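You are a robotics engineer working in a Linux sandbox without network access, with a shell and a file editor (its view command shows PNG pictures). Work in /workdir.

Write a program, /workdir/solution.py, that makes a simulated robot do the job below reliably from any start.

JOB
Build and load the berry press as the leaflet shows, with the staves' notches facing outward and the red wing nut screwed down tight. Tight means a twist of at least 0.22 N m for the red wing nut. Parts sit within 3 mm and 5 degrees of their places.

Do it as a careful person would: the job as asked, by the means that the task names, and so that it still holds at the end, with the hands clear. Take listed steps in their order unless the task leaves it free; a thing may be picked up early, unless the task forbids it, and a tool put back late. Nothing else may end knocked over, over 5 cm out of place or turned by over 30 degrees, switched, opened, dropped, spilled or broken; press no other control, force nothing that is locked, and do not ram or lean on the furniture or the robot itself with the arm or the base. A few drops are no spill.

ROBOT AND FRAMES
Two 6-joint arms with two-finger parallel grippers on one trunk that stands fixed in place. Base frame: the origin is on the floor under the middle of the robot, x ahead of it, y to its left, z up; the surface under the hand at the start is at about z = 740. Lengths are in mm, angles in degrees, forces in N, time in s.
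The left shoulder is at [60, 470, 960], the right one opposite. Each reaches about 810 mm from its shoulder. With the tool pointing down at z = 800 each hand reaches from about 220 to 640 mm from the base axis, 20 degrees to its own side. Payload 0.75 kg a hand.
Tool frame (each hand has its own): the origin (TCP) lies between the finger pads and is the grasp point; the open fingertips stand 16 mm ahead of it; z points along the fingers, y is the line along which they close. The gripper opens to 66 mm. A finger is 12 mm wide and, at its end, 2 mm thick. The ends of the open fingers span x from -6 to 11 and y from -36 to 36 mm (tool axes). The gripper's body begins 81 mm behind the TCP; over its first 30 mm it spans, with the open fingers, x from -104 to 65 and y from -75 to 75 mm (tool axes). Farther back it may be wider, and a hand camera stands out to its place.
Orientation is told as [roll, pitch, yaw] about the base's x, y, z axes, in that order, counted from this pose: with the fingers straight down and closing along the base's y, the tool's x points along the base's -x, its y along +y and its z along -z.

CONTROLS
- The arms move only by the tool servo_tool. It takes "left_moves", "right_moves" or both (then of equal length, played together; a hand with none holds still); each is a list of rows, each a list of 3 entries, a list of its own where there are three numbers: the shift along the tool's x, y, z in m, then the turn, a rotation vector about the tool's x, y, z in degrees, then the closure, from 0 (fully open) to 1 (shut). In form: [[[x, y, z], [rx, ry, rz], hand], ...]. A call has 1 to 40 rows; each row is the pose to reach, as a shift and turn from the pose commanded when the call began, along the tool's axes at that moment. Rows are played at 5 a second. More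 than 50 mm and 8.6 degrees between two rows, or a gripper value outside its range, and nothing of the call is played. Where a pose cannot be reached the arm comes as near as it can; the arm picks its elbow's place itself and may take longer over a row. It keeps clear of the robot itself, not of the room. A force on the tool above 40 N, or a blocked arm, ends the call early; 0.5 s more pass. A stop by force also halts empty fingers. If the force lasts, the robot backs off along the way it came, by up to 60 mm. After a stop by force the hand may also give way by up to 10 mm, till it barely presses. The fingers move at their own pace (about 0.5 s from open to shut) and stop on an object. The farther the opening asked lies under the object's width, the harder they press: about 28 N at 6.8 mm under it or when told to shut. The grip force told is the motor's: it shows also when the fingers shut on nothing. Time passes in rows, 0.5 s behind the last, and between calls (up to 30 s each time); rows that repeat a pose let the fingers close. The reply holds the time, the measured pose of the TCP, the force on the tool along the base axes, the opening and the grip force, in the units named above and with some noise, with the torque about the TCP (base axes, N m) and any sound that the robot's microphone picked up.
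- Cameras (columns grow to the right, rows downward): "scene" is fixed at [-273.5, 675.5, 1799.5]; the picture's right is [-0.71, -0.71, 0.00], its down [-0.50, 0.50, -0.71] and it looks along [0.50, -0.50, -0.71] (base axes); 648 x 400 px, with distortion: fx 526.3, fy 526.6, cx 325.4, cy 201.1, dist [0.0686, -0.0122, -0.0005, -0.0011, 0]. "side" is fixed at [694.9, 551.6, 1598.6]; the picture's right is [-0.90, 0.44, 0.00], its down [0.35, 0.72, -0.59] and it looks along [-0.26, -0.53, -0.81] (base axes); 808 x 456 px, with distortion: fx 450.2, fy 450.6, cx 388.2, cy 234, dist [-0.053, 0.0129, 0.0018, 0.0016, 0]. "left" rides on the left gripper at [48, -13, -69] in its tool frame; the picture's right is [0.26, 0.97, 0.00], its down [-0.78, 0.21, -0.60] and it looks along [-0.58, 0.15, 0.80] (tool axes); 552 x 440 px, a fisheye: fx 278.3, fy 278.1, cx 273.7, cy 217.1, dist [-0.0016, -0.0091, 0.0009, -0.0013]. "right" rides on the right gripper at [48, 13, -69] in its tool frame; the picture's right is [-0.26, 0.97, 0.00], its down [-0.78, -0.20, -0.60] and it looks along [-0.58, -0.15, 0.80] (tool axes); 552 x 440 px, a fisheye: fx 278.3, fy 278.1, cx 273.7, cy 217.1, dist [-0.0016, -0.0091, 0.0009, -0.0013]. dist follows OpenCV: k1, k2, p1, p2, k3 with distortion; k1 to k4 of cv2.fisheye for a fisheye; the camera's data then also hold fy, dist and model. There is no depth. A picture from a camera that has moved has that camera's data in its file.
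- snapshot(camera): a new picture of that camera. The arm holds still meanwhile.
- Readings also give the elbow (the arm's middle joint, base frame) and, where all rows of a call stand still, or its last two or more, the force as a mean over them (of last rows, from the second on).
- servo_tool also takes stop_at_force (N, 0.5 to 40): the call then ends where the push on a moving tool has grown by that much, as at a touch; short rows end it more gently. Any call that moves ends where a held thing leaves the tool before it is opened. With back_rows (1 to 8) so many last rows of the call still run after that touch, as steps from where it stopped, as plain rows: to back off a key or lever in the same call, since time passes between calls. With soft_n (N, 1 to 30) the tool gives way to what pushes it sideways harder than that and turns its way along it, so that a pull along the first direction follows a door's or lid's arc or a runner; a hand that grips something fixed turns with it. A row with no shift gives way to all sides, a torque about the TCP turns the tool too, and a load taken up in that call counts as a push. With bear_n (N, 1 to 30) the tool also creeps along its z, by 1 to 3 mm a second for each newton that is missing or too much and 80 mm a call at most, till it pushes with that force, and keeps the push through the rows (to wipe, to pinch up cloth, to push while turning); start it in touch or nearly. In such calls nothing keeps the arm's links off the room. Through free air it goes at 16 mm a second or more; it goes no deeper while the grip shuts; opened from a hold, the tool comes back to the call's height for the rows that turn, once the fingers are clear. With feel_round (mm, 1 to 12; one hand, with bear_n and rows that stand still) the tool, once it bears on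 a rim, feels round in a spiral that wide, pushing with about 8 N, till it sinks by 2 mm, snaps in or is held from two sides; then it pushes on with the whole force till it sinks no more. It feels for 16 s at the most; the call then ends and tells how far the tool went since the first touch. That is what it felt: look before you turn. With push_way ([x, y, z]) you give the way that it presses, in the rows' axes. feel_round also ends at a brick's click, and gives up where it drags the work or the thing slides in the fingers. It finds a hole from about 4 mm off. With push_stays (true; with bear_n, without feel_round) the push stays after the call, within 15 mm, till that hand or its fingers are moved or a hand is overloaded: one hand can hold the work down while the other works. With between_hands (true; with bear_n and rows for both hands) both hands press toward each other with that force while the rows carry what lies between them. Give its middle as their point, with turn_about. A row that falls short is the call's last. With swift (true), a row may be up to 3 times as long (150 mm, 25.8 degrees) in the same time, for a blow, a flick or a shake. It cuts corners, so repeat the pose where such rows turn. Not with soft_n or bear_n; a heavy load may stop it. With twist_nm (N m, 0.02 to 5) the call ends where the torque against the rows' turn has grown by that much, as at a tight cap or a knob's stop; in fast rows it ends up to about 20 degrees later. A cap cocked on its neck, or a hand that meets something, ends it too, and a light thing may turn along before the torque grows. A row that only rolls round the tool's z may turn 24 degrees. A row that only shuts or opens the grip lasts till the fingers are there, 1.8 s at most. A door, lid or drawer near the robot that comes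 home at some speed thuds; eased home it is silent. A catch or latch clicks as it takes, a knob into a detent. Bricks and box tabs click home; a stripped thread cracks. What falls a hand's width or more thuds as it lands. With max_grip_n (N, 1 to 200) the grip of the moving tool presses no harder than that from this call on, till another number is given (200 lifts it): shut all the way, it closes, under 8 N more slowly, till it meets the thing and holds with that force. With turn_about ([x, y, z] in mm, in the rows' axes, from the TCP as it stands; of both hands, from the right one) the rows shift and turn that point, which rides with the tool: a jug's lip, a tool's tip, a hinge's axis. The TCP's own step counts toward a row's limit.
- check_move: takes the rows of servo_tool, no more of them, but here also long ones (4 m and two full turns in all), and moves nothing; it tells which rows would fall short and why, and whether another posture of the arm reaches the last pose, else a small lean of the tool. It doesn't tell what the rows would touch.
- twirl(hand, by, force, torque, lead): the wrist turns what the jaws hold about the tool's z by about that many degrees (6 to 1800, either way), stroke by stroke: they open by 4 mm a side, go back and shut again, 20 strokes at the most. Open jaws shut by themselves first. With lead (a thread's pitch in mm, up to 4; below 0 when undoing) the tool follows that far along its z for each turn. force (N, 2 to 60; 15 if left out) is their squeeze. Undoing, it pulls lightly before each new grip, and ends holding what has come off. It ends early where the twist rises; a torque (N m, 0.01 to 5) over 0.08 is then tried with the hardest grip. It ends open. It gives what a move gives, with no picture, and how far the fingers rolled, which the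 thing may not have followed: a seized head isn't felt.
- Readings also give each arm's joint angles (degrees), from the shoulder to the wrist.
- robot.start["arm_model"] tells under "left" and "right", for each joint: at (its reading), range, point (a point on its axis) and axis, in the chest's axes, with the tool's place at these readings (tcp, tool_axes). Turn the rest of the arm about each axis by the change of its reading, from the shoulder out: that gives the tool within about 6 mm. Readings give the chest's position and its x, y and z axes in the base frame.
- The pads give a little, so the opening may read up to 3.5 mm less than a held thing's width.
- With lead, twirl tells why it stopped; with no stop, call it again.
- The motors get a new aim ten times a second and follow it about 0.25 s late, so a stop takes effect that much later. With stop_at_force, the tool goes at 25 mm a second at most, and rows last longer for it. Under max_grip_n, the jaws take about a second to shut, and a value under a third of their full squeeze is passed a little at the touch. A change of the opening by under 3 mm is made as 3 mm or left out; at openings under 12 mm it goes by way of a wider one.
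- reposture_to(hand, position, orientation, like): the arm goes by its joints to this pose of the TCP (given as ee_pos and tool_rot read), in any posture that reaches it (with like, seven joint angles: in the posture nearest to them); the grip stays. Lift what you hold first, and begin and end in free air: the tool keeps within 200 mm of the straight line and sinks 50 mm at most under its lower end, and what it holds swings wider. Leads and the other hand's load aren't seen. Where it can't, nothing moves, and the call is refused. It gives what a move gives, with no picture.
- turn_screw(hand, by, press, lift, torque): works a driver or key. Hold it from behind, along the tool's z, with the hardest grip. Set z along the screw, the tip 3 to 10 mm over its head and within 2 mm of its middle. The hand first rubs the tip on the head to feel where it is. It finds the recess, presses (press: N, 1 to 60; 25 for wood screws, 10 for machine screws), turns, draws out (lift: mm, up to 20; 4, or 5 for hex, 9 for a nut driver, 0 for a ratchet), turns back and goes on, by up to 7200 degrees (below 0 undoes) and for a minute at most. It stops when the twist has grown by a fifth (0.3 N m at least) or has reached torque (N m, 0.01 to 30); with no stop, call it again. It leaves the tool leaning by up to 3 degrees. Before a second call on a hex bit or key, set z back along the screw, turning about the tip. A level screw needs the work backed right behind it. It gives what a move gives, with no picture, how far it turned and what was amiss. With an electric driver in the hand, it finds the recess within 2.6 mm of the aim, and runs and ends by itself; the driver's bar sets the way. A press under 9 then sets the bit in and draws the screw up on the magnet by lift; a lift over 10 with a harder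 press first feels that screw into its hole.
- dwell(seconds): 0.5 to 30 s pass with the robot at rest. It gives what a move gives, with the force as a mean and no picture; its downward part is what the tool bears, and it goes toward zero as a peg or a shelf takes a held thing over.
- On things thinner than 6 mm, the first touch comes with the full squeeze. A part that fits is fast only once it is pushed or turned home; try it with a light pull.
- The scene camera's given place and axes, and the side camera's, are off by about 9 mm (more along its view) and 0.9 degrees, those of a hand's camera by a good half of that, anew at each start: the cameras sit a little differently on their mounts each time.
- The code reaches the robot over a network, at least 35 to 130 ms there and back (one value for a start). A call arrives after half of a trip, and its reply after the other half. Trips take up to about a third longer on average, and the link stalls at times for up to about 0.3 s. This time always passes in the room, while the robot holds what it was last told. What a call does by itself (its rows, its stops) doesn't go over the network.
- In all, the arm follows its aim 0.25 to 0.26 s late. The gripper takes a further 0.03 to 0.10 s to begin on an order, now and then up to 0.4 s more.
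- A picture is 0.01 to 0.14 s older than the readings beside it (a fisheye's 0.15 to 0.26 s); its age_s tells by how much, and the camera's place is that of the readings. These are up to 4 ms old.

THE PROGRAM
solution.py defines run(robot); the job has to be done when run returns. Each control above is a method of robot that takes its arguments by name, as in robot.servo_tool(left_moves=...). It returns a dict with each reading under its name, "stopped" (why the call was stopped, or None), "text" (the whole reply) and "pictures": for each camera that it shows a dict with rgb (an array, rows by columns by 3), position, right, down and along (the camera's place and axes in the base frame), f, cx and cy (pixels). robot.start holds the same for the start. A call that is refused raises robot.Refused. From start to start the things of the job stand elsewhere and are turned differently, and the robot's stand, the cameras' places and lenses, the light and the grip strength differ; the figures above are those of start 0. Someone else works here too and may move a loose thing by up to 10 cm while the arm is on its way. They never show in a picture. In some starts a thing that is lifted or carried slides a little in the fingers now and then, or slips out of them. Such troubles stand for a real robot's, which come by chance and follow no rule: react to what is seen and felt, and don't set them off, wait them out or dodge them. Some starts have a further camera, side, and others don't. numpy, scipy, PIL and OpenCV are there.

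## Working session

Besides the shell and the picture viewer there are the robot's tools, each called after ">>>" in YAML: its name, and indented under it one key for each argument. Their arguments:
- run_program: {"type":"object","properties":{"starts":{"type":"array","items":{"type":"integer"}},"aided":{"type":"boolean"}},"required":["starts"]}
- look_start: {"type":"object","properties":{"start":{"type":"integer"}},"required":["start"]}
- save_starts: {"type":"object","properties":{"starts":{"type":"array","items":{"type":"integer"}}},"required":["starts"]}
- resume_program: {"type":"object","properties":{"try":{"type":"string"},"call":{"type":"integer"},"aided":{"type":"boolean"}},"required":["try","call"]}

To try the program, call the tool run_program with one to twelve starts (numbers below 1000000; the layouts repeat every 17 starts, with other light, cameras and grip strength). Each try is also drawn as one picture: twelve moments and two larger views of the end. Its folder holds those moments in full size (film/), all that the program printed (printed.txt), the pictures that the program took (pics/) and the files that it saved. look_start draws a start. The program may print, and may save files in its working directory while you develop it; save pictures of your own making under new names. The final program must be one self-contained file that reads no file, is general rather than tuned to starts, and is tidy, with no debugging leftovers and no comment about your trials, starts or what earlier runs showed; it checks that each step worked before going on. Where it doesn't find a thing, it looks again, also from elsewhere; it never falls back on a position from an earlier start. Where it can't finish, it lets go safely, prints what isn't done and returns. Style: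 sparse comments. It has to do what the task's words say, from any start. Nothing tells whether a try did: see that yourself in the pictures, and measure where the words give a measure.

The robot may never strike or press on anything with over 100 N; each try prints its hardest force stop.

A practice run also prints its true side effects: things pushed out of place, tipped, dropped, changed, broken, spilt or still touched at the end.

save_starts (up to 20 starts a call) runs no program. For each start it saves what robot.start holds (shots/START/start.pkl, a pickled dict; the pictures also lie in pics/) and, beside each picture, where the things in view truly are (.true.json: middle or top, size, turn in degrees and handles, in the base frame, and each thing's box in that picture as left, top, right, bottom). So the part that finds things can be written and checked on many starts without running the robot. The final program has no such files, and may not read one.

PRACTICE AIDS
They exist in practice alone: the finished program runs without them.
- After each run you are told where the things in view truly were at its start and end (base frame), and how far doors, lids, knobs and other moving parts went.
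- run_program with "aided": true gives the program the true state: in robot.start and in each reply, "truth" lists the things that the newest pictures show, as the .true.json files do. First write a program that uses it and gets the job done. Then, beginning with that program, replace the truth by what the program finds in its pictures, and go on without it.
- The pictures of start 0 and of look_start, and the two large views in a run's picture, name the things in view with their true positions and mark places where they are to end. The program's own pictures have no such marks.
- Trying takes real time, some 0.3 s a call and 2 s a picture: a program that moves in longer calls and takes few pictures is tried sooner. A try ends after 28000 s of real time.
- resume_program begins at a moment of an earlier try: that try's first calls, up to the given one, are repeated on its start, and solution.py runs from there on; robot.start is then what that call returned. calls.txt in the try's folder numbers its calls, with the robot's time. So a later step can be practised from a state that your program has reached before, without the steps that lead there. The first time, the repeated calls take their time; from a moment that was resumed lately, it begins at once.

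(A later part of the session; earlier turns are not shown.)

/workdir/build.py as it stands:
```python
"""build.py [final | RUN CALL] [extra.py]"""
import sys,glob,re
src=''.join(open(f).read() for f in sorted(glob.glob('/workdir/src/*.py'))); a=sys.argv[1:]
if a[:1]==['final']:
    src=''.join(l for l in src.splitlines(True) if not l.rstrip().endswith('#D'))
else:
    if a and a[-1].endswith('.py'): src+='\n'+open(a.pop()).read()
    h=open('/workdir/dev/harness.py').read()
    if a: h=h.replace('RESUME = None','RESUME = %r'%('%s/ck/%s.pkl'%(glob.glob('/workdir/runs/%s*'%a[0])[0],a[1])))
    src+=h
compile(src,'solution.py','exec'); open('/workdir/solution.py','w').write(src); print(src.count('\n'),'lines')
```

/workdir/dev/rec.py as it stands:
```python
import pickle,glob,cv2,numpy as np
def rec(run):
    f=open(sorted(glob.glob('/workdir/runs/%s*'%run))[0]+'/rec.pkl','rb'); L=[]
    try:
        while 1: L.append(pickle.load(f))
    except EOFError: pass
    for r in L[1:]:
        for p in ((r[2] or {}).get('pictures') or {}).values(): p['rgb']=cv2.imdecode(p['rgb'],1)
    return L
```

```bash
cd /workdir && cat src/50_bench.py
```

```text
# ---------------------------------------------------------------- the bench

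class Seat:
    """A place on the press: its pose on the base and the depth to which it holds a part.

    The part comes from `aside` to the `mouth` and goes down by `stages`; into a `narrow` one it creeps.
    It slides home by itself from the height `fall`. Where the seat doesn't guide it, `play` is how far off it may end.
    """

    def __init__(self, kind, at, depth, stages, aside=(0, 0), mouth=(0, 0), narrow=False, fall=0.0, play=None):
        self.kind, self.at, self.depth, self.stages = kind, at, depth, stages
        self.aside, self.mouth, self.narrow, self.fall, self.play = pose(*aside), pose(*mouth), narrow, fall, play

    def error(self, T):
        """How far a part at this pose on the base is from its place, along and about the seat's axes."""
        T = inv(self.at) @ T
        spin = wrap(yaw_of(T), self.kind.period) * (self.kind not in (PLATE, NUT))
        return np.r_[apply(T, self.kind.middle) - self.kind.middle, lean_of(T), spin]

    def rejects(self, T):
        d = self.error(T)
        return bool(d[2] > 4 or (abs(d[4]) > 3.3 and self.kind is not STAVE) or (self.play and norm(d[:2]) > self.play))


LOAD, THREAD = FLOOR + 62, 195.0
SEATS = {
    BAG: [Seat(BAG, pose(yaw=a) @ pose(y=29.5, z=FLOOR), 17.5, [7.5], (0, 12), play=1.9) for a in (0, 180)],
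    STAVE: [Seat(STAVE, pose(yaw=a) @ pose(y=62.7, z=FLOOR), 17.5, [7.5], (0, 8)) for a in range(0, 360, 36)],
    HOOP: [Seat(HOOP, pose(z=FLOOR + 77.6), 18, [], fall=10.5, play=2.0)],
    BOARD: [Seat(BOARD, pose(yaw=a) @ pose(y=27.5, z=LOAD), 33, [29, 24, 18], (0, 12), (0, -1.6), narrow=True, play=2.2)
            for a in (0, 180)],
    BLOCK: [Seat(BLOCK, pose(yaw=a) @ pose(x=24, z=LOAD + 13.7), 27, [17, 6], (10, 0), (2, 0), play=2.0) for a in (0, 180)],
    PLATE: [Seat(PLATE, pose(z=LOAD + 49.7), SPINDLE_TOP - LOAD - 49.7, [49, 43, 30], narrow=True)],
    NUT: [Seat(NUT, pose(z=THREAD), SPINDLE_TOP - THREAD, [11], narrow=True, fall=3)],
}
SWEEPS = ([(-5, 250, -5), (25, 250, -5), (55, 270, -5), (55, 470, 8), (25, 470, 8), (-5, 470, 8)],
          [(-20, 380, 0), (10, 360, 0), (40, 360, 0), (70, 400, 0), (40, 520, 15), (10, 520, 15), (10, 210, -15), (40, 210, -15)])
ARM_DOUBT, TUMBLED = (4, 4, 3, 0.6, 0.6, 0.6), (6, 6, 6, 3, 3, 8)
PLAY = {BAG: (2, 1, 2.5, 1.5, 0.5, 5), HOOP: (2.5, 0.7, 2.5, 4, 5, 2.5)}


class Unfinished(Exception):
    pass


class Bench:
    """What is known of the table, and the ways to look at it and to move over it."""

    def __init__(self, robot):
        self.arms = {side: Arm(robot, side) for side in SHOULDER}
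        self.base = self.front = self.busy = None
        self.things, self.missing, self.fixtures, self.walls = [], [], [], np.zeros((0, 3))

    def of(self, kind):
        return [thing for thing in self.things if thing.kind is kind]

    def relief(self, *without):
        press = apply(self.base, np.vstack([BASE.skin(1.5), SPINDLE.skin(1.5), SPOUT.skin(1.5)]))
        loose = [thing.points() for thing in self.things + self.fixtures if thing not in without]
        return Relief(np.vstack([press, self.walls + 330 * EZ] + loose))

    @staticmethod
    def outlook(side, angle, radius, tilt, z=1030):
        angle *= -np.sign(SHOULDER[side][1])
        return pose(*(SHOULDER[side] + polar(angle, radius))[:2], z, angle) @ turn(EY * -tilt) @ DOWN

    def cloud(self, arm):
        """Points of the hand and its load in the tool's frame, and the lowest of them."""
        if arm.held:
            shape = arm.held.kind.shape
            return np.vstack([hand_cloud(arm.side, round(arm.width)), apply(arm.grip, shape.skin(4))]), arm.grip[:3, 3]
        return hand_cloud(arm.side, round(arm.width)), np.array([4.0, 0, 16])

    def travel(self, arm, goal):
        if self.busy not in (None, arm):
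            self.park(self.busy)
        self.busy = arm
        if not arm.synced:
            arm.sync()
        path = route(arm.side, arm.tool, goal, *self.cloud(arm), self.relief(arm.held), 780 if arm.held else 825)
        arm.sag = SAG
        arm.follow(path + np.linspace(0, arm.offset - arm.bias, len(path)), CARRY if arm.held else FAST)
        arm.offset = arm.bias
        log('arrived', change(goal, arm.tool))  #D

    def park(self, arm):
        self.busy = None
        goal = self.outlook(arm.side, -10, 260, 0, 1060)
        if self.base is None:
            arm.follow([joints(arm.side, goal)], FAST, 0)
        else:
            self.travel(arm, goal)
        self.busy = None

    def sweep(self, arm, goals):
        shots = []
        for goal in goals:
            if self.base is None:
                arm.follow([joints(arm.side, goal)], FAST)
            else:
                self.travel(arm, goal)
            shots.append((arm.picture(), arm.q))
        self.park(arm)
        return shots

    def closeups(self, side):
        """Tool poses from which an arm sees the base from as near as it can."""
        for aslant in (-25, 25):
            yaw = heading(self.base[:3, 3] - SHOULDER[side]) + aslant
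            reach = (self.base[:3, 3] - polar(yaw, 110) - SHOULDER[side]) * [1, 1, 0]
            p = SHOULDER[side] + unit(reach) * min(norm(reach), 590)
            yield lean_to_reach(side, pose(*p[:2], 985, yaw) @ DOWN, np.zeros(3))

    def tune_arms(self, shots):
        base, offsets = calibrate([arm.view(*shot) for arm in shots for shot in shots[arm]])
        if base is not None:
            self.base = base
            for arm in shots:
                arm.offset = arm.bias = offsets[arm.side]
            log('base', offset(base), offsets)  #D

    def survey(self):
        """Looks the table over, tunes cameras and arms on the base, and notes where the parts are."""
        for arm in self.arms.values():
            arm.sync()
            self.park(arm)
        shots = {arm: [] for arm in self.arms.values()}
        for places in SWEEPS:
            for arm in shots:
                shots[arm] += self.sweep(arm, [self.outlook(arm.side, *place) for place in places])
                arm.tune_camera(shots[arm])
            self.tune_arms(shots)
            if self.base is None:
                continue
            for arm in shots:
                shots[arm] += self.sweep(arm, self.closeups(arm.side))
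            self.tune_arms(shots)
            views = [arm.view(*shot) for arm in shots for shot in shots[arm]]
            self.front, self.walls, self.things, self.fixtures = table_front(views), walls(views), [], []
            log('front', self.front)  #D
            if min([self.gather(views, kind) for kind in (HOOP, STAVE, BAG, NUT, PLATE, BLOCK, BOARD)]) > 0.3:
                break
        if self.base is None:
            raise Unfinished('the press base was not found')

    def overlooks(self, p):
        """Arms and tool poses from which a point of the table and its surroundings can be seen."""
        side = min(SHOULDER, key=lambda side: norm(p - SHOULDER[side]))
        reach, inward = (p - SHOULDER[side])[:2], -np.sign(SHOULDER[side][1])
        for aslant, short in ((0, 70), (14, 150), (-14, 150), (0, 0)):
            radius = np.clip(norm(reach) - short, 210, 470)
            tilt = np.clip((norm(reach) - short - radius) / 6, -15, 20)
            yield self.arms[side], self.outlook(side, np.clip(inward * heading(reach) + aslant, -30, 70), radius, tilt)

    def lose(self, thing):
        """Gives up a part's place. A stave is looked for later, when those in the rack no longer hide it."""
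        log('LOST', thing.kind.name, thing.T[:3, 3])  #D
        self.things.remove(thing)
        if thing.kind is STAVE and norm((thing.T - self.base)[:2, 3]) > 150:
            self.missing.append(thing)
        else:
            self.find(thing)

    def find(self, thing):
        """Looks for a part, standing or lying: first near the place where it was, then all over the table."""
        kind, views = thing.kind, []
        tours = [[place] for place in self.overlooks(thing.T[:3, 3])]
        tours += [[(arm, self.outlook(side, *place)) for place in sweep] for sweep in SWEEPS for side, arm in self.arms.items()]
        self.fixtures.append(thing)
        try:
            for tour in tours:
                for arm, goal in tour:
                    self.travel(arm, goal)
                    views.append(arm.view())
                    views[-1].own += [Body(t.kind.parts, t.T, seen=0) for t in self.of(kind)]
                bodies = [body for view in views[-len(tour):] for rest in [kind] + LYING.get(kind, []) for body in spot(view, rest)]
                best = max(filter(self.vacant, bodies), key=lambda body: body.merit, default=None)
                log('search', *[(round(float(b.merit), 2), offset(b.T)[[0, 1, 2, 5]], int(lean_of(b.kind.parts[0][1]))) for b in sorted(bodies, key=lambda b: -b.merit)[:3]])  #D
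                if best and best.merit > (0.2 if tour is tours[-1] else 0.3):
                    thing.T, thing.seat, thing.amiss = best.T @ best.kind.parts[0][1], None, False
                    self.things.append(thing)
                    return
        finally:
            self.fixtures.remove(thing)
        raise Unfinished('the ' + kind.name + ' was not found again')

    def study(self, stave):
        """Looks at a lying stave from several sides, to tell its ends and its faces apart."""
        middle, relief = pose(*STAVE.middle), self.relief()
        p, along = apply(stave.T, STAVE.middle), heading(stave.T[:3, 2])
        arm = min(self.arms.values(), key=lambda arm: norm(p - SHOULDER[arm.side]))
        ways = [stave.T @ middle @ turn(EX * flip) @ pose(yaw=roll) @ inv(middle) for flip in (0, 180) for roll in range(0, 360, 90)]
        scores = np.zeros(len(ways))
        for yaw in (90, 135, 45, -45, -135, -90):
            goal = lean_to_reach(arm.side, pose(*p, along + yaw) @ pose(-55, 0, 95) @ DOWN, np.array([-55, 0, 95]))
            if rate(arm.side, goal, OPEN, relief, 0) == np.inf:
                continue
            self.travel(arm, goal)
            pic = arm.picture()
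            for i, stave.T in enumerate(list(ways)):
                body = self.look(arm, {stave: TUMBLED}, False, 26, arm.view(pic))[1][stave]
                scores[i] += body.score
                ways[i] = body.T if body.score > 0.4 else stave.T
            log('study', yaw, scores)  #D
        stave.T = ways[scores.argmax()]

    def check_base(self, arm):
        view, bodies = self.look(arm, press=True, reach=20)
        if view.score > 0.5:
            arm.adopt(view)
        return view.score > 0.5

    def place_base(self, arm):
        """Measures where the base has been shifted to, and takes along what is seated on it; False if it isn't seen."""
        pic, steady, fits = arm.picture(), (1, 1, 3, 0.5, 0.5, 0.3), []
        found = sight_base(arm.view(pic), steady, yaw_of(self.base))
        load = [(t.kind.shape, inv(self.base) @ t.T) for t in self.things if t.seat]
        for spin in span(18, 9):
            view, body = arm.view(pic), Body(PRESS + load, (found[1] if found else self.base) @ pose(yaw=spin), (8, 8, 0, 0, 0, 3))
            fit(view, [body], steady, 24)
            fits.append((view, body))
        view, body = max(fits, key=lambda f: f[1].score)
        log('place base %.2f' % body.score, bool(found), change(self.base, body.T))  #D
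        show(view, {'press': body})  #D
        if body.score < (0.42 if load else 0.63):
            return False
        for thing in self.things:
            thing.T = body.T @ inv(self.base) @ thing.T if thing.seat else thing.T
        self.base = body.T
        arm.adopt(view)
        return True

    def find_base(self):
        for arm, goal in self.overlooks(self.base[:3, 3]):
            self.travel(arm, goal)
            if self.place_base(arm):
                return
        raise Unfinished('the press base was not found again')

    def vacant(self, body):
        """Whether a body that was seen can be a further part, going by the ones that are known."""
        kind, eye = body.kind, body.view.camera[:3, 3]
        p = apply(body.T, kind.middle)
        if any(np.linalg.norm((t.points() - p)[:, :2], axis=1).min() < 8 for t in self.things):
            return False
        known = [(t.kind.shape, t.T, 1) for t in self.things]
        explained = covered(eye, eye + 3 * (apply(body.T @ kind.parts[0][1], kind.shape.skin(6)) - eye), known).mean()
        return explained < 0.5 and norm((p - self.base[:3, 3])[:2]) > 80 and p[0] > self.front - 50

    def gather(self, views, kind):
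        """Adds the missing parts of a kind that the views show; returns the least merit among them."""
        merits = [1.0]
        for group, fixture, shifts in ((STAVE_ROWS, RACK, span(88, 44)), (BAG_PAIR, TRAY, [0])):
            best = group.shape is kind.shape and not self.of(kind) and spot_group(views, group, shifts)
            if best and best.merit > 0.2:
                facing = best.T @ pose(yaw=180 * (best.T[0, 1] > 0))
                self.things += [Thing(kind, facing @ at) for _, at in group.parts]
                self.fixtures.append(Thing(fixture, best.T))
                merits.append(best.merit)
                log('group', group.name, offset(best.T), best.merit)  #D
        if len(self.of(kind)) < len(SEATS[kind]):
            for body in sorted((body for view in views for body in spot(view, kind)), key=lambda b: -b.merit):
                if len(self.of(kind)) < len(SEATS[kind]) and body.merit > 0.2 and self.vacant(body):
                    self.things.append(Thing(kind, body.T))
                    merits.append(body.merit)
                    log('found', kind.name, offset(body.T), body.merit)  #D
        return min(merits) * (len(self.of(kind)) == len(SEATS[kind]))

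    @staticmethod
    def feel_grip(arm, view):
        """Measures how the part sits in the fingers: much as before, unless the picture speaks against that."""
        play = np.array(PLAY.get(arm.held.kind, (2.5, 0.7, 2.5, 1.5, 5, 2.5)))
        droop, twist = (span(2 * s, 2) if s > 3 else [0] for s in play[3::2])
        pitch = span(12, 1.5) if play[4] > 3 else [0]
        kept, slid = (Body(arm.held.kind.parts, arm.grip, share * play, held=True, pivot=arm.grasp.pads) for share in (0.25, 1))
        swing(view, slid, [span(6, 2), [0], span(6, 2), droop, pitch, twist])
        fit(view, [slid], reach=6)
        fit(view, [kept], reach=3)
        best = slid if slid.score > max(kept.score + 0.03, 0.32) else kept
        log('grip %.2f %.2f' % (kept.score, slid.score), best.d)  #D
        arm.grip = best.T

    def look(self, arm, doubts=None, press=False, reach=14, view=None):
        """Fits the press and the doubted things to a picture, and to a new one the held part; returns the view and the bodies."""
        fresh, view, doubts = not view, view or arm.view(), doubts or {}
        view.masks.update({colour: view.mask(shade) for colour, shade in (ON_PRESS if press or arm.held else ON_TABLE).items()})
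        if arm.held and fresh:
            self.feel_grip(arm, view)
        bodies = {'press': Body(PRESS, self.base, seen=press)}
        for thing in self.things:
            if thing is arm.held:
                bodies[thing] = Body(thing.kind.parts, arm.grip, held=True)
            elif norm(thing.T[:3, 3] - view.camera[:3, 3]) < 330 or thing in doubts:
                middle = pose(*apply(thing.T, thing.kind.middle), yaw_of(thing.T))
                bodies[thing] = Body(thing.kind.parts, thing.T, doubts.get(thing, 0), pivot=middle, seen=thing in doubts)
        fit(view, list(bodies.values()), ARM_DOUBT, reach)
        show(view, bodies)  #D
        return view, bodies

    def register(self, arm, doubts=None, reach=16):
        """Measures where the hand is over the press, searching round the expected place; False if the press isn't there."""
        views = [self.look(arm, doubts, True, reach)[0]]
        for shift in sorted(product(span(24, 12), span(24, 12), [0]), key=norm):
            if views[-1].score > 0.43:
                break
            view = arm.view(views[0].pic)
            view.tool = shifted(view.tool, shift)
            views.append(self.look(arm, doubts, True, 16, view)[0])
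        views[0].score += 0.1
        view = max(views, key=lambda view: view.score)
        log('aim %.2f' % (view.score - 0.1 * (view is views[0])), 'TRIES %d' % len(views) if len(views) > 1 else '', change(arm.tool, view.tool))  #D
        if view.score > 0.33:
            arm.adopt(view)
        return view.score > 0.33
```

```bash
cd /workdir && cat src/24_parts.py src/45_plan.py; cat dev/drop.py
```

```text
def arc(r, y, n):
    a = np.degrees(np.arcsin(y / r))
    return [polar(b, r)[:2] for b in np.linspace(a, 180 - a, n)]


def stave_shape():
    trunk = [(a * x, b * y, z) for a in (-1, 1) for b in (-1, 1) for x, y, z in ((13.6, 6.2, 0), (14.5, 7, 5), (14.5, 7, 77.6))]
    tenon = [(14.5, -7, 77.6), (14.5, 1.6, 77.6), (14.5, 1.6, 90), (13.3, -1.8, 95), (13.3, -6.8, 95), (14.5, -7, 90)]
    s = Shape('oak').hull(trunk, step=2, sharp=40)
    return s.hull([(a * x, y, z) for a in (-1, 1) for x, y, z in tenon], step=2, sharp=40)


def hoop_shape(Ri=67, Ro=73, H=16, L=91.5, lw=10.2, Rc=68.5, zc=7):
    s = Shape('green').lathe([(Rc, 0), (Ro, 0), (Ro, H), (Ri, H), (Ri, zc)], sharp=50)
    for side in (-1, 1):
        s.box((side * (Ro - 1), side * L), (-lw, lw), (0, H), step=2.5)
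    return s


def bag_shape():
    rings = ((43.7, 13.2, 0), (48.9, 11.1, 17.6), (47.7, 10.7, 53), (45.4, 12.5, 59.1), (38, 19.5, 62))
    return Shape('berry').hull([(x, y - 29.5, z) for r, flat, z in rings for x, y in arc(r, flat, 17)], step=3, sharp=80)


def board_shape(R=53, H=13.7, ky=28, kr=7.8, kb=5.8, kh=40, y0=0.3, hr=9):
    s = Shape('beech')
    outer, inner = arc(R, y0, 25), arc(hr, y0, 5)
    for k in range(4):
        s.hull([(x, y - 26.5, z) for x, y in outer[6 * k:6 * k + 7] + inner[k:k + 2] for z in (0, H)], step=3, sharp=40,
               keep=lambda a, b: norm(a - b) < 30 or max(a[1], b[1]) < -26)
    return s.lathe([(0, H), (kb, H), (kr, kh), (0, kh)], centre=(0, ky - 26.5), step=2, hide=(1,))


def block_shape():
    return Shape('walnut').box((-11.1, 11.1), (-27.1, 27.1), (0.9, 35.1), step=2.5)


def plate_shape(R=37.6, t=5.5, rb=15.8, H=19.5, rh=7.6):
    s = Shape('grey').lathe([(rh, t - 0.5), (R, t - 0.5), (R, t), (rb, t), (rb, H), (rh, H)], step=2.5, hide=(0,))
    return s.lathe([(rh, 0), (R - 1, 0), (R - 1, t - 1), (rh, t - 1)], weight=0)


def nut_shape(R=16.6, H=24.8, rh=6.7, L=44.5, t=5.3, z0=5.4, z1=24.4, ze=13.8, xe=33):
    s = Shape('red').lathe([(rh, 0), (R, 0), (R, H), (rh, H)], step=2.5)
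    for side in (-1, 1):
        s.hull([(side * x, y, z) for y in (-t, t) for x, z in ((14, z0), (xe, z0), (L, ze), (L, z1), (14, z1))], step=2.5, sharp=50)
    return s


class Kind:
    """A kind of part, or a group of them: shape, the turn after which it looks the same, and its level as supplied."""

    def __init__(self, name, shape, period, level=TABLE, slots=(np.eye(4),)):
        self.name, self.shape, self.period, self.level = name, shape, period, level
        self.parts = [(shape, at) for at in slots]
        corners = np.vstack([apply(at, np.vstack(shape.corners)) for at in slots])
        self.middle = (corners.min(0) + corners.max(0)) / 2
        self.radius = np.linalg.norm(corners - self.middle, axis=1).max()


def toppled(kind, axis):
    """A kind of part as it lies after a quarter turn about an axis."""
    rest = turn(90 * axis) @ pose(*-kind.middle)
    return Kind(kind.name, kind.shape, 180, TABLE, [shifted(rest, -apply(rest, kind.shape.skin(4))[:, 2].min() * EZ)])


BAG = Kind('pulp bag', bag_shape(), 360, TABLE + 4)
STAVE = Kind('stave', stave_shape(), 360, TABLE + 8)
HOOP = Kind('hoop', hoop_shape(), 180)
BOARD = Kind('half board', board_shape(), 360)
BLOCK = Kind('block', block_shape(), 180)
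PLATE = Kind('plate', plate_shape(), 15)
NUT = Kind('wing nut', nut_shape(), 180)
BAG_PAIR = Kind('tray', BAG.shape, 180, BAG.level, [pose(yaw=a) @ pose(y=35) for a in (0, 180)])
STAVE_ROWS = Kind('rack', STAVE.shape, 360, STAVE.level, [pose(x, y) for y in (30, -30) for x in range(-88, 89, 44)])
LYING = {kind: [toppled(kind, axis) for axis in (EX, EY)] for kind in (STAVE, BLOCK)}
RACK = Kind('rack', Shape().box((-117, 117), (-47, 47), (-8, 11), weight=0), 180)
TRAY = Kind('tray', Shape().box((-68, 68), (-77, 77), (-4, 12), weight=0), 180)


# ---------------------------------------------------------------- planning

class Grasp:
    """The tool's pose on a part, with the fingertip pads at a point of it."""

    def __init__(self, point, yaw, tilt, width, slack=12.0, cost=0.0, pad=(4, 0, 8), aside=(0, 0, 0)):
        self.pads = pose(*pad) @ DOWN @ turn(EY * -tilt)
        self.T = pose(*point, yaw) @ inv(self.pads)
        self.entry = pose(*aside) @ self.T
        self.width, self.opening, self.cost = width, min(width + slack, OPEN), cost


TILTS = (0, 12, -12, 24, -24, 35, -35, 40, -40, 45, -45)
GRASPS = {
    STAVE: [Grasp((0, -2.7, 87.5), yaw, tilt, 8.6, 5.5, aside=(0, -1, 0)) for yaw in (0, 180) for tilt in TILTS]
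    + [Grasp((0, y, z), yaw, tilt, 29, 7, 1.0) for y, z in ((-2, 88), (0, 83)) for yaw in (90, 270) for tilt in TILTS],
    BAG: [Grasp((x, -0.5 - x * x / 400, z), yaw, tilt, 36.5 - x * x / 200, 8, (x / 14) ** 2 + (z - 44) / 10)
          for x in (0, 19, -19, 24, -24) for z in (44, 50) for yaw in (0, 180) for tilt in TILTS],
    HOOP: [Grasp(polar(a, r, 11.5), a + yaw, tilt, width, 8, cost) for yaw in (90, 270) for tilt in TILTS[:5]
           for a, r, width, cost in [(0, 79.2, 24.5, 0)] + [(a, 70, 6, 1) for a in (36, 72, 108, 144)]]
    + [Grasp((84, 0, 11), yaw, tilt, 21, 10, 6) for yaw in (0, 180) for tilt in TILTS],
    BOARD: [Grasp((0, 1.5, 31), yaw, tilt, 15, 9) for yaw in range(0, 360, 30) for tilt in TILTS],
    BLOCK: [Grasp((0, 0, 26), 0, tilt, 56) for tilt in TILTS]
    + [Grasp((0, y, 26), 90, tilt, 24, 9, abs(y) / 20) for y in (0, 14, -14) for tilt in TILTS],
    PLATE: [Grasp((0, 0, 16), 0, tilt, 31.6, 16) for tilt in TILTS],
    NUT: [Grasp((0, 0, 15), 0, tilt, 33.2, 16) for tilt in TILTS]
    + [Grasp((0, 0, 16), yaw, tilt, 33.2, 16, 1.0) for yaw in (30, -30) for tilt in TILTS[:7]],
}
SLANTS = [sign * a for sign in (1, -1) for a in (35, 45, 55, 60, 75, 90, 105)]
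RIGHTING = {
    STAVE: [Grasp((0, y, z), yaw, tilt, 29, 9, abs(z - 68) / 20) for y in (6, -6) for z in (68, 45) for yaw in (90, 270) for tilt in SLANTS]
    + [Grasp((x, 0, z), yaw, tilt, 14, 9, abs(z - 68) / 20) for x in (8, -8) for z in (68, 45) for yaw in (0, 180) for tilt in SLANTS],
    BLOCK: [Grasp((x, 0, 26), yaw, tilt, 56) for x in (4, -4) for yaw in (0, 180) for tilt in SLANTS]
    + [Grasp((0, y, 26), yaw, tilt, 24, 9) for y in (14, -14) for yaw in (90, 270) for tilt in SLANTS],
}
BACK = 45.0


class Thing:
    def __init__(self, kind, T):
        self.kind, self.T, self.seat, self.amiss = kind, T, None, False
        self.failures = Counter()

    @property
    def lying(self):
        return lean_of(self.T) > 45

    def points(self):
        return apply(self.T, self.kind.shape.skin(1.5))


class Relief:
    """The heights of all that stands on the table, widened by several margins."""

    CELL, CORNER, SIZE = 1.5, np.array([60.0, -900.0]), (600, 1200)
    MARGINS = (1.5, 3, 4.5, 7.5, 12, 18)

    def __init__(self, points):
        heights = np.full(self.SIZE, TABLE - 20, np.float32)
        np.maximum.at(heights, self.cells(points), points[:, 2])
        discs = [cv2.getStructuringElement(cv2.MORPH_ELLIPSE, (int(2 * m / self.CELL) + 1,) * 2) for m in self.MARGINS]
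        self.levels = [cv2.dilate(heights, disc) + m / 2 for m, disc in zip(self.MARGINS, discs)]

    def cells(self, P):
        return tuple(np.clip((P[:, :2] - self.CORNER) / self.CELL, 0, np.subtract(self.SIZE, 1)).astype(int).T)

    def drop(self, P):
        """How far the points can sink before they meet something."""
        return (P[:, 2] - np.maximum(self.levels[0][self.cells(P)], TABLE)).min()

    def room(self, P):
        """The widest margin that all the points keep."""
        cells, room = self.cells(P), 0.0
        for margin, level in zip(self.MARGINS, self.levels):
            if (P[:, 2] <= level[cells]).any():
                break
            room = margin
        return room


def forearm(side, q):
    """Points along the underside of the forearm."""
    T = pose(*SHOULDER[side], q[0]) @ turn(EY * q[1]) @ pose(*UPPER) @ turn(EY * q[2])
    return apply(T, [(20, y, z) for y in (-20, 0, 20) for z in range(100, 320, 20)]) - 15 * EZ


def reachable(side, T):
    w = wrist(side, T)
    if norm(w) > REACH or norm(w[:2]) < 170 or w[0] < 70:
        return False
    q = joints(side, T)
    return abs(q[3]) < 80 and 15 < q[4] < 120 and abs(q[5]) < 166


def leeway(side, T):
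    """How far the hand keeps from the platform that the arms stand on."""
    return (apply(T, hand_cloud(side, OPEN)[::4])[:, ::2] - PLATFORM).max(1).min()


def lean_to_reach(side, T, point):
    """The pose, tipped toward the shoulder about a point of the tool as far as the arm's length needs."""
    pivot, axis = pose(*apply(T, point)), unit(np.cross(wrist(side, T), EZ))
    for angle in np.arange(0, 40, 0.5):
        leaned = pivot @ turn(axis * angle) @ inv(pivot) @ T
        if norm(wrist(side, leaned)) <= REACH:
            break
    return leaned


def rate(side, T, opening, relief, rise):
    """What it costs to have the fingers open at a pose, come there from behind and rise from there; inf if it can't be."""
    lean, stretch = lean_of(T @ DOWN), norm(wrist(side, shifted(T, rise * EZ)))
    if lean > 65 or stretch > REACH or not reachable(side, T):
        return np.inf
    P, q = apply(T, hand_cloud(side, opening)), joints(side, T)
    overhead = relief.room(forearm(side, q))
    if P[:, 2].min() < TABLE + 2 or P[:len(HANDS[side].skin(7)), 2].min() < TABLE + 12 or overhead < 7.5:
        return np.inf
    room, free = relief.room(P), min(leeway(side, T), leeway(side, T @ pose(z=-BACK)))
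    for back in (15, 30, BACK) if room and lean > 1 else ():
        room = min(room, relief.room(P - back * T[:3, 2]))
    if not room or free < 0:
        return np.inf
    strain = max(0, stretch - 562) / 14 + (q[5] / 200) ** 2 + max(0, 30 - q[4]) / 10
    return 9 / room + (lean / 30) ** 2 + strain + max(0, 20 - free) / 4 + (18 - overhead) / 2


def station(side, kind, T, grasp, relief, rise, period=None):
    """The best way to hold a part at a pose, among those that its symmetry allows: cost and the part's pose."""
    poses = [T @ pose(yaw=a) for a in range(0, 360, period or kind.period)]
    return min(((rate(side, P @ grasp.T, grasp.opening, relief, rise), P) for P in poses), key=lambda option: option[0])


def skewed(side, kind, T, grasp, relief, rise):
    """The best way to take a loose block askew, so that the closing fingers turn it square."""
    poses = [(abs(a) / 8, T @ pose(yaw=a + b)) for a in (15, -15, 28, -28) for b in (0, 180)]
    return min(((extra + rate(side, P @ grasp.T, OPEN, relief, rise), P) for extra, P in poses), key=lambda option: option[0])


def route(side, start, goal, cloud, point, relief, lowest):
    """Joint angles from one tool pose up, over all that is in the way and down to another."""
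    def raised(T, level):
        for _ in range(3):
            T = lean_to_reach(side, shifted(T, EZ * max(0, level - apply(T, cloud)[:, 2].min())), point)
        return T

    def column(T, level):
        low = apply(T, cloud)[:, 2].min()
        return [T] + [raised(T, z) for z in np.arange(level, low, -12)[::-1]]

    def free(T):
        return leeway(side, T) > 10 and relief.room(np.vstack([apply(T, cloud), forearm(side, joints(side, T))])) >= 12

    def drawn_in(T):
        w = wrist(side, T) * [1, 1, 0]
        return shifted(T, unit(w) * min(0, 340 - norm(w)))

    for stops in ([start, goal], [start, drawn_in(start), drawn_in(goal), goal]):
        Q = [joints(side, T) for T in stops]
        Q = np.vstack([np.linspace(a, b, int(np.abs((b - a) * [3, 3, 3, 1, 1, 0.5]).max() / 6) + 2) for a, b in zip(Q, Q[1:])])
        line = [forward(side, q) for q in Q]
        levels = np.array([next((z for z in range(lowest, 1010, 22) if free(raised(T, z))), 1010) for T in line])
        if levels.max() < 1010:
            break
        log('NO FREE ROUTE', len(stops))  #D
    levels = maximum_filter1d(levels, 7)
    levels = np.minimum(np.maximum.accumulate(levels), np.maximum.accumulate(levels[::-1])[::-1])
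    over = [raised(T, z) for T, z in zip(line, levels)]
    return [joints(side, T) for T in column(start, levels[0]) + over + column(goal, levels[-1])[::-1]]

# dev: lets staves fall on purpose
_D = dict(n=0, due=0, rng=None)
_pick, _send = Handler.pick, Arm.send
def _dpick(self, thing, arm, grasp, T, rise):
    fresh = thing.kind is STAVE and not thing.lying and thing.T[2, 3] > TABLE + 5 and not thing.seat
    ok = _pick(self, thing, arm, grasp, T, rise)
    if _D['rng'] is None: _D['rng'] = np.random.default_rng(int(abs(self.base[0, 3]) * 100))
    if ok and fresh:
        _D['n'] += 1
        if _D['n'] in (2, 6, 10): _D['due'] = int(_D['rng'].integers(3, 13))
    return ok
def _dsend(self, commands, **options):
    if _D['due'] and self.held and len(commands) > 12:
        r, _D['due'] = _D['due'], 0
        poses = [forward(self.side, q) for q in [self.command] + commands[:r + 2]]
        steps = [offset(inv(poses[0]) @ T) for T in poses[1:]]
        self.play([[(d[:3] / 1000).tolist(), d[3:].tolist(), 1.0 if i < r - 1 else 0.7] for i, d in enumerate(steps)], commands[r + 1])
        self.close(200); log('TESTDROP', r)
        raise Slipped('the held thing left the tool')
    return _send(self, commands, **options)
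Handler.pick, Arm.send = _dpick, _dsend
def _build(self):
    self.persist(self.survey); self.persist(self.draw_base); self.persist(self.fill, SEATS[STAVE])
Builder.build = _build
```

```bash
cd /workdir && for s in 68 69 70 71; do echo "== $s"; W=190 ./lg 030_start$s 'TESTDROP|LOST|search|study|RIGHT|RECOVER|SNAG|Not fin' | head -60; done
```

```text
== 68
[85 174] TESTDROP 11
[85 174] RECOVER stave held dropped [459.1 106.7 920.6] 0.00
[89 181] LOST stave [457 104.2 748]
[91 184] search (0.99, array([398.8, 155.7, 738.8, 158.8]), 90) (0.35, array([410.7, 150.8, 748 , 159.6]), 0) (0.27, array([398.3, 155.4, 748 , -21.3]), 0)
[93 187] study 90 [0.9 0.6 0.7 0.5 0.6 0.4 0.7 0.5]
[95 190] study 135 [1.6 1 1.3 1 1.2 0.9 1.3 0.9]
[97 195] study 45 [2.4 1.6 1.9 1.6 1.8 1.4 1.9 1.5]
[100 204] study -45 [3.2 2 2.7 2.1 2.4 1.7 2.5 1.9]
[102 209] study -135 [3.8 2 3.4 2.1 2.8 1.7 3.2 1.9]
[104 213] study -90 [4.6 2.9 4.1 2.1 3.2 1.7 3.8 1.9]
[104 213] RIGHT stave cost inf 0 False
== 69
[131 248] TESTDROP 12
[131 248] RECOVER stave held [425.9 204.9 924.4] 28.30
[313 520] TESTDROP 5
[313 520] RECOVER stave held dropped [570 310.9 964.8] 0.00
[317 526] LOST stave [566.3 309.6 748]
[383 629] TESTDROP 5
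[383 629] RECOVER stave held dropped [548.6 285.7 884.7] 0.00
[387 635] LOST stave [544.3 282.9 748]
[389 639] search (0.46, array([598 , 372.8, 748 , 71.2]), 0) (0.37, array([569.3, 296.4, 748 , 71.8]), 0) (0.32, array([597.8, 373.1, 748 , -108.2]), 0)
[410 672] search (0.49, array([556.2, 258.6, 748 , 73.2]), 0) (0.42, array([556.7, 259.3, 748 , -108.2]), 0) (0.27, array([553.2, 260.3, 748 , 51.7]), 0)
== 70
[86 171] TESTDROP 7
[86 171] RECOVER stave held dropped [526.8 505.9 965.1] 0.00
[90 177] LOST stave [531.1 504.2 748]
[173 314] SNAGGED (3.6449333473932, 1.8464931690227933)
[197 354] TESTDROP 6
[197 354] RECOVER stave held dropped [567.7 453 965.6] 0.00
[201 360] LOST stave [563.2 449.9 748]
[269 471] TESTDROP 3
[269 471] RECOVER stave held dropped [528.8 324.8 903.9] 0.00
[273 477] LOST stave [526.2 330.5 748]
[275 481] search (0.69, array([515 , 497.2, 757.7, 88.9]), 90) (0.62, array([595.6, 370.7, 738.8, 87.3]), 90) (0.35, array([527 , 603.2, 740.4, 142.5]), 90)
[277 486] study 90 [0.7 0.4 0.6 0.5 0.8 0.5 0.7 0.5]
[279 488] study 135 [1.3 0.8 1.2 0.9 1.5 1 1.3 0.9]
[281 492] study 45 [1.9 1.4 1.9 1.4 2.3 1.5 1.9 1.4]
[283 497] study -45 [2.6 1.6 2.5 1.8 3 1.8 2.6 1.7]
[285 500] study -135 [3.2 1.9 3.1 2 3.7 2 3.2 2]
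[287 504] study -90 [3.8 2.3 3.7 2.3 4.6 2.4 3.9 2.4]
[287 504] RIGHT stave cost 9.3 1478 90.00
[304 540] study 90 [0.7 0.4 0.6 0.4 0.6 0.3 0.6 0.3]
[306 543] study 135 [1.5 0.7 1.3 0.7 1.2 0.7 1.2 0.7]
[309 550] study -45 [2.3 1.2 2 1.2 1.8 1.1 1.8 1.1]
[311 555] study -135 [3.1 1.8 2.7 1.8 2.5 1.6 2.5 1.6]
[313 558] study -90 [3.9 2.4 3.4 2.3 3.2 2.1 3.2 2.1]
[313 558] RIGHT stave cost 9.0 1277 90.00
[334 596] study 90 [0.7 0.4 0.6 0.4 0.6 0.3 0.6 0.3]
[336 599] study 135 [1.4 0.7 1.3 0.7 1.2 0.7 1.2 0.7]
[339 606] study -45 [2.2 1.2 1.9 1.2 1.8 1.1 1.8 1.1]
[341 610] study -135 [3 1.7 2.6 1.8 2.5 1.6 2.5 1.7]
[343 612] study -90 [3.9 2.3 3.3 2.3 3.2 2.1 3.2 2.2]
[343 612] RIGHT stave cost 9.0 1277 90.00
[366 653] study 90 [0.7 0.4 0.6 0.3 0.6 0.3 0.6 0.3]
[368 656] study 135 [1.5 0.7 1.3 0.7 1.2 0.7 1.2 0.7]
[371 663] study -45 [2.3 1.1 2 1.2 1.8 1.1 1.8 1.1]
[373 667] study -135 [3.1 1.7 2.6 1.7 2.5 1.6 2.5 1.6]
[375 670] study -90 [3.9 2.2 3.4 2.2 3.2 2 3.2 2.1]
[375 670] RIGHT stave cost 8.9 1277 90.00
[391 702] study 90 [0.7 0.4 0.6 0.4 0.6 0.3 0.6 0.3]
[393 705] study 135 [1.5 0.7 1.3 0.7 1.2 0.7 1.2 0.7]
[396 712] study -45 [2.3 1.2 2 1.2 1.8 1.1 1.9 1.1]
[398 716] study -135 [3.1 1.7 2.7 1.8 2.5 1.6 2.5 1.6]
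[400 719] study -90 [3.9 2.3 3.4 2.3 3.2 2.1 3.2 2.1]
[400 719] RIGHT stave cost 8.9 1277 90.00
[420 756] study 90 [0.7 0.4 0.6 0.4 0.6 0.3 0.6 0.3]
[422 759] study 135 [1.4 0.7 1.3 0.7 1.2 0.7 1.2 0.6]
[425 766] study -45 [2.2 1.2 2 1.2 1.8 1.2 1.8 1.1]
[427 770] study -135 [3 1.7 2.7 1.8 2.5 1.6 2.5 1.6]
[429 773] study -90 [3.9 2.4 3.4 2.3 3.2 2.2 3.2 2.1]
[429 773] RIGHT stave cost 8.9 1277 90.00
[444 803] study 90 [0.7 0.4 0.6 0.4 0.6 0.3 0.6 0.3]
[446 806] study 135 [1.5 0.7 1.3 0.7 1.2 0.7 1.2 0.7]
[449 813] study -45 [2.3 1.2 2 1.2 1.8 1.1 1.8 1.1]
[451 817] study -135 [3.1 1.8 2.7 1.8 2.5 1.6 2.5 1.6]
[453 820] study -90 [3.9 2.3 3.4 2.3 3.1 2 3.1 2.1]
[453 820] RIGHT stave cost 8.9 1277 90.00
[469 852] study 90 [0.7 0.4 0.6 0.3 0.6 0.3 0.6 0.3]
[471 854] study 135 [1.5 0.7 1.3 0.7 1.1 0.7 1.2 0.7]
[474 862] study -45 [2.2 1.2 2 1.2 1.8 1.1 1.8 1.1]
[476 866] study -135 [3.1 1.7 2.7 1.8 2.5 1.6 2.5 1.6]
[478 869] study -90 [3.9 2.3 3.4 2.3 3.1 2.1 3.1 2.1]
[478 869] RIGHT stave cost 8.9 1277 90.00
== 71
[117 207] TESTDROP 5
[117 207] RECOVER stave held dropped [530.6 216.7 969.1] 0.00
[121 213] LOST stave [520.2 213.4 748]
[197 335] TESTDROP 4
[197 335] RECOVER stave held dropped [468.7 59 923.6] 0.00
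[201 341] LOST stave [461.9 71.9 748]
[291 482] TESTDROP 3
[291 482] RECOVER stave held [507.5 70.1 881.5] 28.20
[329 533] search (0.76, array([533.1, 241.4, 748 , 92.9]), 0) (0.56, array([535.2, 241.2, 748 , -81.3]), 0) (0.55, array([466.7, 91.9, 739.1, -5.5]), 90)
[351 566] search (0.57, array([454.1, 95.5, 742.4, -4.4]), 90) (0.17, array([454.3, 91.5, 737 , 72.6]), 90) (0.09, array([422.7, 130.2, 748 , 158.7]), 0)
[353 571] study 90 [0.9 0.5 0.7 0.5 0.9 0.6 0.9 0.6]
[355 576] study -45 [1.4 0.8 1.3 0.8 1.6 0.9 1.4 0.9]
[357 580] study -135 [1.9 1.1 1.9 1.2 2.4 1.4 2.2 1.4]
[359 583] study -90 [2.8 1.7 2.8 1.6 3.2 2.1 2.9 2.1]
[359 583] RIGHT stave cost 10.8 1389 90.00
[377 622] study 90 [0.8 0.4 0.7 0.4 0.6 0.4 0.7 0.4]
[379 625] study 135 [1.5 0.8 1.3 0.8 1.1 0.8 1.3 0.7]
[381 628] study 45 [2.3 1.2 1.9 1.3 1.8 1.2 2 1.1]
[384 635] study -135 [3.1 1.6 2.5 1.8 2.4 1.6 2.5 1.5]
[386 638] study -90 [3.9 2.2 3.2 2.3 3 2.2 3.1 2.1]
[386 638] RIGHT stave cost 6.2 3199 0.00
```

```bash
cd /workdir && W=170 ./lg 030_start70 . | awk -F'[[ ]' '$2>=287 && $2<=345' | grep -v study | head -70; ls runs/030_start70 | head -20
```

```text
[287 504] RIGHT stave cost 9.3 1478 90.00
[287 504] move left 141 lean 3 [559.8 498 770.2] [317.8 232.5 747] False
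[288 514] arrived [-0.1 0.4 0.7 0.1 -0.3 -0.4]
[289 514] sight stave score 0.78 merit 0.61 [0.1 -0.3 0.6 2.6 -1.1 -1.4] [-0.1 0 -0.2 0 -0.1 0]
[292 519] settled [0.6 -0.3 -0.5 0 0 -0.3]
[293 521] settled [0.7 -0.4 0.6 -0.2 0.1 0.1]
[294 522] gripped 27.70 29 32.90 [-1.7 0.7 -1.4 0.2 0.2 -0.3]
[296 529] arrived [2 -1.3 1.2 0.1 -0.1 0.2]
[297 530] settled [0.6 -1.1 0.2 -0.2 0.1 -0.3]
[298 531] sunk to -2 [0.7 -1.6 1.5 -0.3 0.2 -0.2] [-1.3 0.6 9.7]
[303 540] arrived [1.3 -1.3 1.2 -0.3 -0.3 0.1]
[305 543] arrived [2 -1 3 -0.2 -0.6 0]
[308 550] arrived [1.5 -1.9 4.1 -0.6 -0.5 0.2]
[310 555] arrived [3.7 -1.7 3.5 -0.6 -0.8 0.2]
[312 558] arrived [1.7 0 1.3 -0.1 -0.3 0.1]
[313 558] RIGHT stave cost 9.0 1277 90.00
[313 558] move left 141 lean 2 [317.5 233.3 745.1] [317.8 232.5 747] False
[314 568] arrived [1.3 -1.4 2.2 -0.2 -0.4 0.1]
[315 568] sight stave score 0.69 merit 0.64 [0.3 0.5 0.5 0.5 1.1 0.3] [-0.1 -0.2 -0.1 0 0 0]
[320 575] settled [-0.7 0.1 -3.7 -0.2 -0.3 0]
[323 579] settled [-1.3 0.5 -1.9 -0.1 0.3 -0.2]
[324 581] gripped 27.90 29 33.00 [0 0.6 2 0.3 0 0.1]
[326 584] arrived [0.9 -0.2 1.5 0 -0.2 0.1]
[327 585] settled [0.8 -0.2 1.6 0 0 -0.2]
[328 587] sunk to -2 [1.6 -0.1 1 0 -0.1 -0.1] [-2.3 1.7 6.1]
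[333 596] arrived [1.4 -1.4 1.9 -0.2 -0.3 0]
[335 599] arrived [1.7 -1.6 3.1 -0.2 -0.5 0]
[338 606] arrived [1 -1.4 2.8 -0.6 -0.5 -0.1]
[340 610] arrived [2 -1.6 3.8 -0.5 -0.9 0]
[342 612] arrived [0.9 -1.6 1.7 -0.3 -0.2 0.4]
[343 612] RIGHT stave cost 9.0 1277 90.00
[343 612] move left 141 lean 2 [315 232.5 745.4] [317.8 232.5 747] False
[344 623] arrived [0.4 -0.9 2.7 -0.2 -0.5 0.2]
[345 623] sight stave score 0.81 merit 0.76 [0.2 0.4 0.7 0.9 0.8 0.4] [-0.1 -0.2 -0.2 0 0 0]
calls.txt
ck
film
film.png
log.txt
ov
pics
printed.txt
rec.pkl
solution.py
```

```bash
cd /workdir && python3 build.py >/dev/null && cat dev/replay.py dev/plantest.py | head -90; cat dev/harness.py | head -80
```

```text
"""state(run,call) -> builder at that checkpoint, whose arms' picture() gives the recorded one"""
from tools import *
from rec import rec as _rec
import functools,time
use(globals()); exec(open('/workdir/dev/harness.py').read())
def log(*a): print(*['%.2f'%x if isinstance(x,(float,np.floating)) else x for x in a])
SHOWN=[]
def overlay(view,bodies,s=2,label=''):
    B=list(bodies.values()) if isinstance(bodies,dict) else bodies; th=solids(view,B); G=[]
    for b in B:
        for sh,at in b.parts if b.seen else ():
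            t=Trace(view,sh,b.placed(view)@at,th); G+=[(t.uv[t.rim],(0,255,255) if b.held else (0,0,255)),(t.uv[~t.rim],(255,255,0) if b.held else (255,0,255))]
    return draw(view.pic['rgb'],G,s=s,label=label)
def show(view,bodies): SHOWN.append((view,bodies))
def out(L,cols=2,crop=None,s=1):
    if os.path.exists('/workdir/tmp/a.png'): os.remove('/workdir/tmp/a.png')
    if crop: L=[a[crop[1]:crop[3],crop[0]:crop[2]] for a in L]
    grid([cv2.resize(a,None,fx=s,fy=s,interpolation=cv2.INTER_AREA) for a in L],cols)
@functools.lru_cache(3)
def calls(run): return {r[2]['call']:r for r in _rec(run)[1:] if r[2]}
class Fake(_Rec):
    start=pickle.load(open('/workdir/shots/0/start.pkl','rb'))
    def __init__(s,run,call): s.run,s.call=run,call
    def snapshot(s,camera): return calls(s.run)[s.call][2]
def state(run,call):
    global RESUME
    RESUME=sorted(glob.glob('/workdir/runs/%s*'%run))[0]+'/ck/%d.pkl'%call
    b=revive(Builder(Fake(run,call)))
    try: b.arm=b.arms[calls(run)[call][1]['camera']]
    except KeyError: pass
    return b
"""plantest.py [v] layouts...  dry planner; scenes cached in tmp/scenes"""
import data
from replay import *
import replay,time
VERB=len(sys.argv)>2 and sys.argv[1]=='v'
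if not VERB: replay.log=lambda *a:0
def keep(b,n):
    os.makedirs('/workdir/tmp/scenes',exist_ok=True); name=lambda k:[n for n,v in globals().items() if v is k][0]
    pickle.dump((b.base,b.front,b.walls,[(name(t.kind),t.T) for t in b.things],[(name(t.kind),t.T) for t in b.fixtures]),open('/workdir/tmp/scenes/%d.pkl'%n,'wb'))
def scene(n):
    b=Builder(Fake); f='/workdir/tmp/scenes/%d.pkl'%n
    if not os.path.exists(f):
        V,B,Bt=data.calviews(n); b.base=B; b.front,b.walls=table_front(V),walls(V)
        for k in (HOOP, STAVE, BAG, NUT, PLATE, BLOCK, BOARD): b.gather(V,k)
        keep(b,n)
    b.base,b.front,b.walls,th,fx=pickle.load(open(f,'rb')); b.things,b.fixtures=[[Thing(globals()[k],T) for k,T in L] for L in (th,fx)]
    return b
def dry(b,n):
    t0=time.time(); a=b.awkwardness(b.base[:3,3]); cl=[]
    for _ in range(6):
        side,s,h=b.better_place()
        if s is None: break
        if h: m=b.clearing(h[0],s); cl.append(h[0].kind.name); h[0].T=m[4]
        else: b.base=shifted(b.base,s); cl.append('%s%d'%(side[0],norm(s)))
    o=['%d %s awk %.1f>%.1f D %d/%d'%(n,cl,a,b.awkwardness(b.base[:3,3]),*[norm((b.base[:3,3]-x)[:2]) for x in SHOULDER.values()])]
    for kind,seats in SEATS.items():
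        seats = sorted(seats, key=lambda s: -norm((b.base @ s.at)[:3, 3] - SHOULDER['left'])); o.append('|'+kind.name[-5:])
        for k,seat in enumerate(seats):
            for _ in range(4):
                if any(t.seat is seat for t in b.things): break
                th=[t for t in b.of(kind) if t.seat not in seats[:k]]
                m=th and b.plan(th,seat)
                if not m: o.append('FAIL'); break
                thing,arm,g,T,goal,there=m; thing.T,thing.seat=goal,there
                o.append('%s%d%s%s'%(arm.side[0],lean_of(T@g.T@DOWN)+.5,'T' if kind is STAVE and g.cost else '','' if there is seat else '>'))
    print(*o,'%.0fs'%(time.time()-t0),flush=True)
if __name__=='__main__':
  for n in map(int,sys.argv[1+VERB:]): dry(scene(n),n)


# ---------------------------------------------------------------- dev harness
import pickle as _pk, time as _time, os as _os, traceback as _tb, sys as _sys
np.set_printoptions(precision=1, suppress=True, linewidth=200)
RESUME = None
_S = dict(calls=0, pics=0, t0=_time.time(), log=None, rec=None, clock=0, shows=0)
def log(*a):
    if _S['log'] is None: _S['log'] = open('log.txt', 'w')
    print('[%d %.0f]' % (_S['calls'], _S['clock']), *['%.2f' % x if isinstance(x, (float, np.floating)) else x for x in a], file=_S['log'], flush=True)
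def show(view, bodies):
    _os.makedirs('ov', exist_ok=True); B = list(bodies.values()); th = solids(view, B)
    a = (255 * (view.pic['rgb'][:, :, ::-1] / 255.) ** .7).astype(np.uint8); a = cv2.resize(a, None, fx=2, fy=2, interpolation=cv2.INTER_CUBIC)
    for b in B:
        for s, at in b.parts if b.seen else ():
            t = Trace(view, s, b.placed(view) @ at, th)
            for u, r in zip(t.uv, t.rim): cv2.circle(a, tuple((((u + .5) * 2 - .5) * 16).astype(int).tolist()), 14, (0, 255, 255) if b.held else (0, 0, 255) if r else (255, 0, 255), -1, cv2.LINE_AA, 4)
    _S['shows'] += 1; cv2.imwrite('ov/%03d_%d.jpg' % (_S['calls'], _S['shows']), a[::-1, ::-1], [1, 85])
class _Pk(_pk.Pickler):
    def persistent_id(s, o):
        if isinstance(o, _Rec): return ('robot',)
        if isinstance(o, Kind): return ('kind', [k for k, v in globals().items() if v is o][0])
        if isinstance(o, Grasp): return ('grasp', *[(list(GRASPS).index(k), w.index(o)) for k, v in GRASPS.items() for w in [v + RIGHTING.get(k, [])] if o in w][0])
        if isinstance(o, Seat): return ('seat', list(SEATS).index(o.kind), SEATS[o.kind].index(o))
    def reducer_override(s, o):
        if type(o) in (Arm, Thing): return (dict, (), None, None, iter([('__cls', type(o).__name__)] + list(o.__dict__.items())))
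        return NotImplemented
def true_error(b, t):
    tr = _S.get('truth') or []; tr = tr.get('things', tr) if isinstance(tr, dict) else tr
    base = [x for x in tr if x['name'] == 'press base']; p = apply(t.T, t.kind.middle)
    c = [x for x in tr if x['name'].split()[-1] == t.kind.name.split()[-1] and norm(x['centre'] - p) < 14]
    if not c or not t.seat: return ''
    B = pose(*base[0]['centre'][:2], TABLE, yaw_of(b.base)) @ pose(y=8.4) if base else b.base
    S = B @ t.seat.at; d = apply(inv(S), c[0]['centre'])
    return 'TRUE%s %s yaw %.1f tilt %s base %s' % ('' if base else '?', d[:3] - [0, 0, t.kind.middle[2]], wrap(c[0]['yaw'] - yaw_of(S), 180), c[0]['tilt'], (B - b.base)[:2, 3])
def mark(b, name):
    _os.makedirs('ck', exist_ok=True); log('MARK', name, 'real %.0f' % (_time.time() - _S['t0']))
    _keep(b)
def _keep(b):
    try: _os.makedirs('ck', exist_ok=True); _Pk(open('ck/%d.pkl' % _S['calls'], 'wb')).dump(b.__dict__)
    except Exception as e: log('NOKEEP', e)
def revive(b):
    _S['b'] = b
    if not RESUME: return b
    class U(_pk.Unpickler):
        def persistent_load(s, p): return b.arms['left'].robot if p[0] == 'robot' else globals()[p[1]] if p[0] == 'kind' else (lambda k: GRASPS[k] + RIGHTING.get(k, []))(list(GRASPS)[p[1]])[p[2]] if p[0] == 'grasp' else SEATS[list(SEATS)[p[1]]][p[2]]
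    memo = {}
    def back(o):
        if id(o) in memo: return memo[id(o)]
        if isinstance(o, dict) and '__cls' in o:
            x = memo[id(o)] = object.__new__(globals()[o['__cls']]); x.__dict__.update({k: back(v) if k != 'reply' else v for k, v in o.items() if k != '__cls'}); return x
        if isinstance(o, Counter): return o
        if isinstance(o, dict): return {k: back(v) for k, v in o.items()}
        return [back(v) for v in o] if isinstance(o, list) else o
    d = U(open(RESUME, 'rb')).load(); b.__dict__.update(back(d)); _S['calls'] = int(RESUME.split('/')[-1][:-4]); return b
class _Rec:
    def __init__(s, r): s.r, s.start, s.Refused = r, r.start, r.Refused; s.f = open('rec.pkl', 'wb'); _pk.dump({k: v for k, v in r.start.items() if k != 'pictures'}, s.f)
    def __getattr__(s, name):
        def call(**kw):
            try: out = getattr(s.r, name)(**kw)
            except s.Refused as e: log('REFUSED', name, e); _pk.dump((name, kw, None), s.f); raise
            _S['calls'] += 1; _S['clock'] = out.get('clock', _S['clock'])
            keep = dict(out); _S['truth'] = out.get('truth', _S.get('truth'))
            if out.get('pictures'): keep['pictures'] = {k: dict(p, rgb=cv2.imencode('.png', p['rgb'])[1]) for k, p in out['pictures'].items()}
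            keep['call'] = _S['calls']; _pk.dump((name, kw, keep), s.f); s.f.flush()
            if name == 'snapshot' and _S.get('b'): _keep(_S['b'])
            if 'sound' in out['text'].lower() or 'hear' in out['text'].lower(): log('SOUND', [l for l in out['text'].split('\n') if 'sound' in l.lower() or 'hear' in l.lower()])
            return out
        return call
_run = run
def run(robot):
    try: _run(_Rec(robot))
    except Exception: log(_tb.format_exc()); print(_tb.format_exc().split('\n')[-2][:100])
    log('END real %.0f' % (_time.time() - _S['t0']))
```

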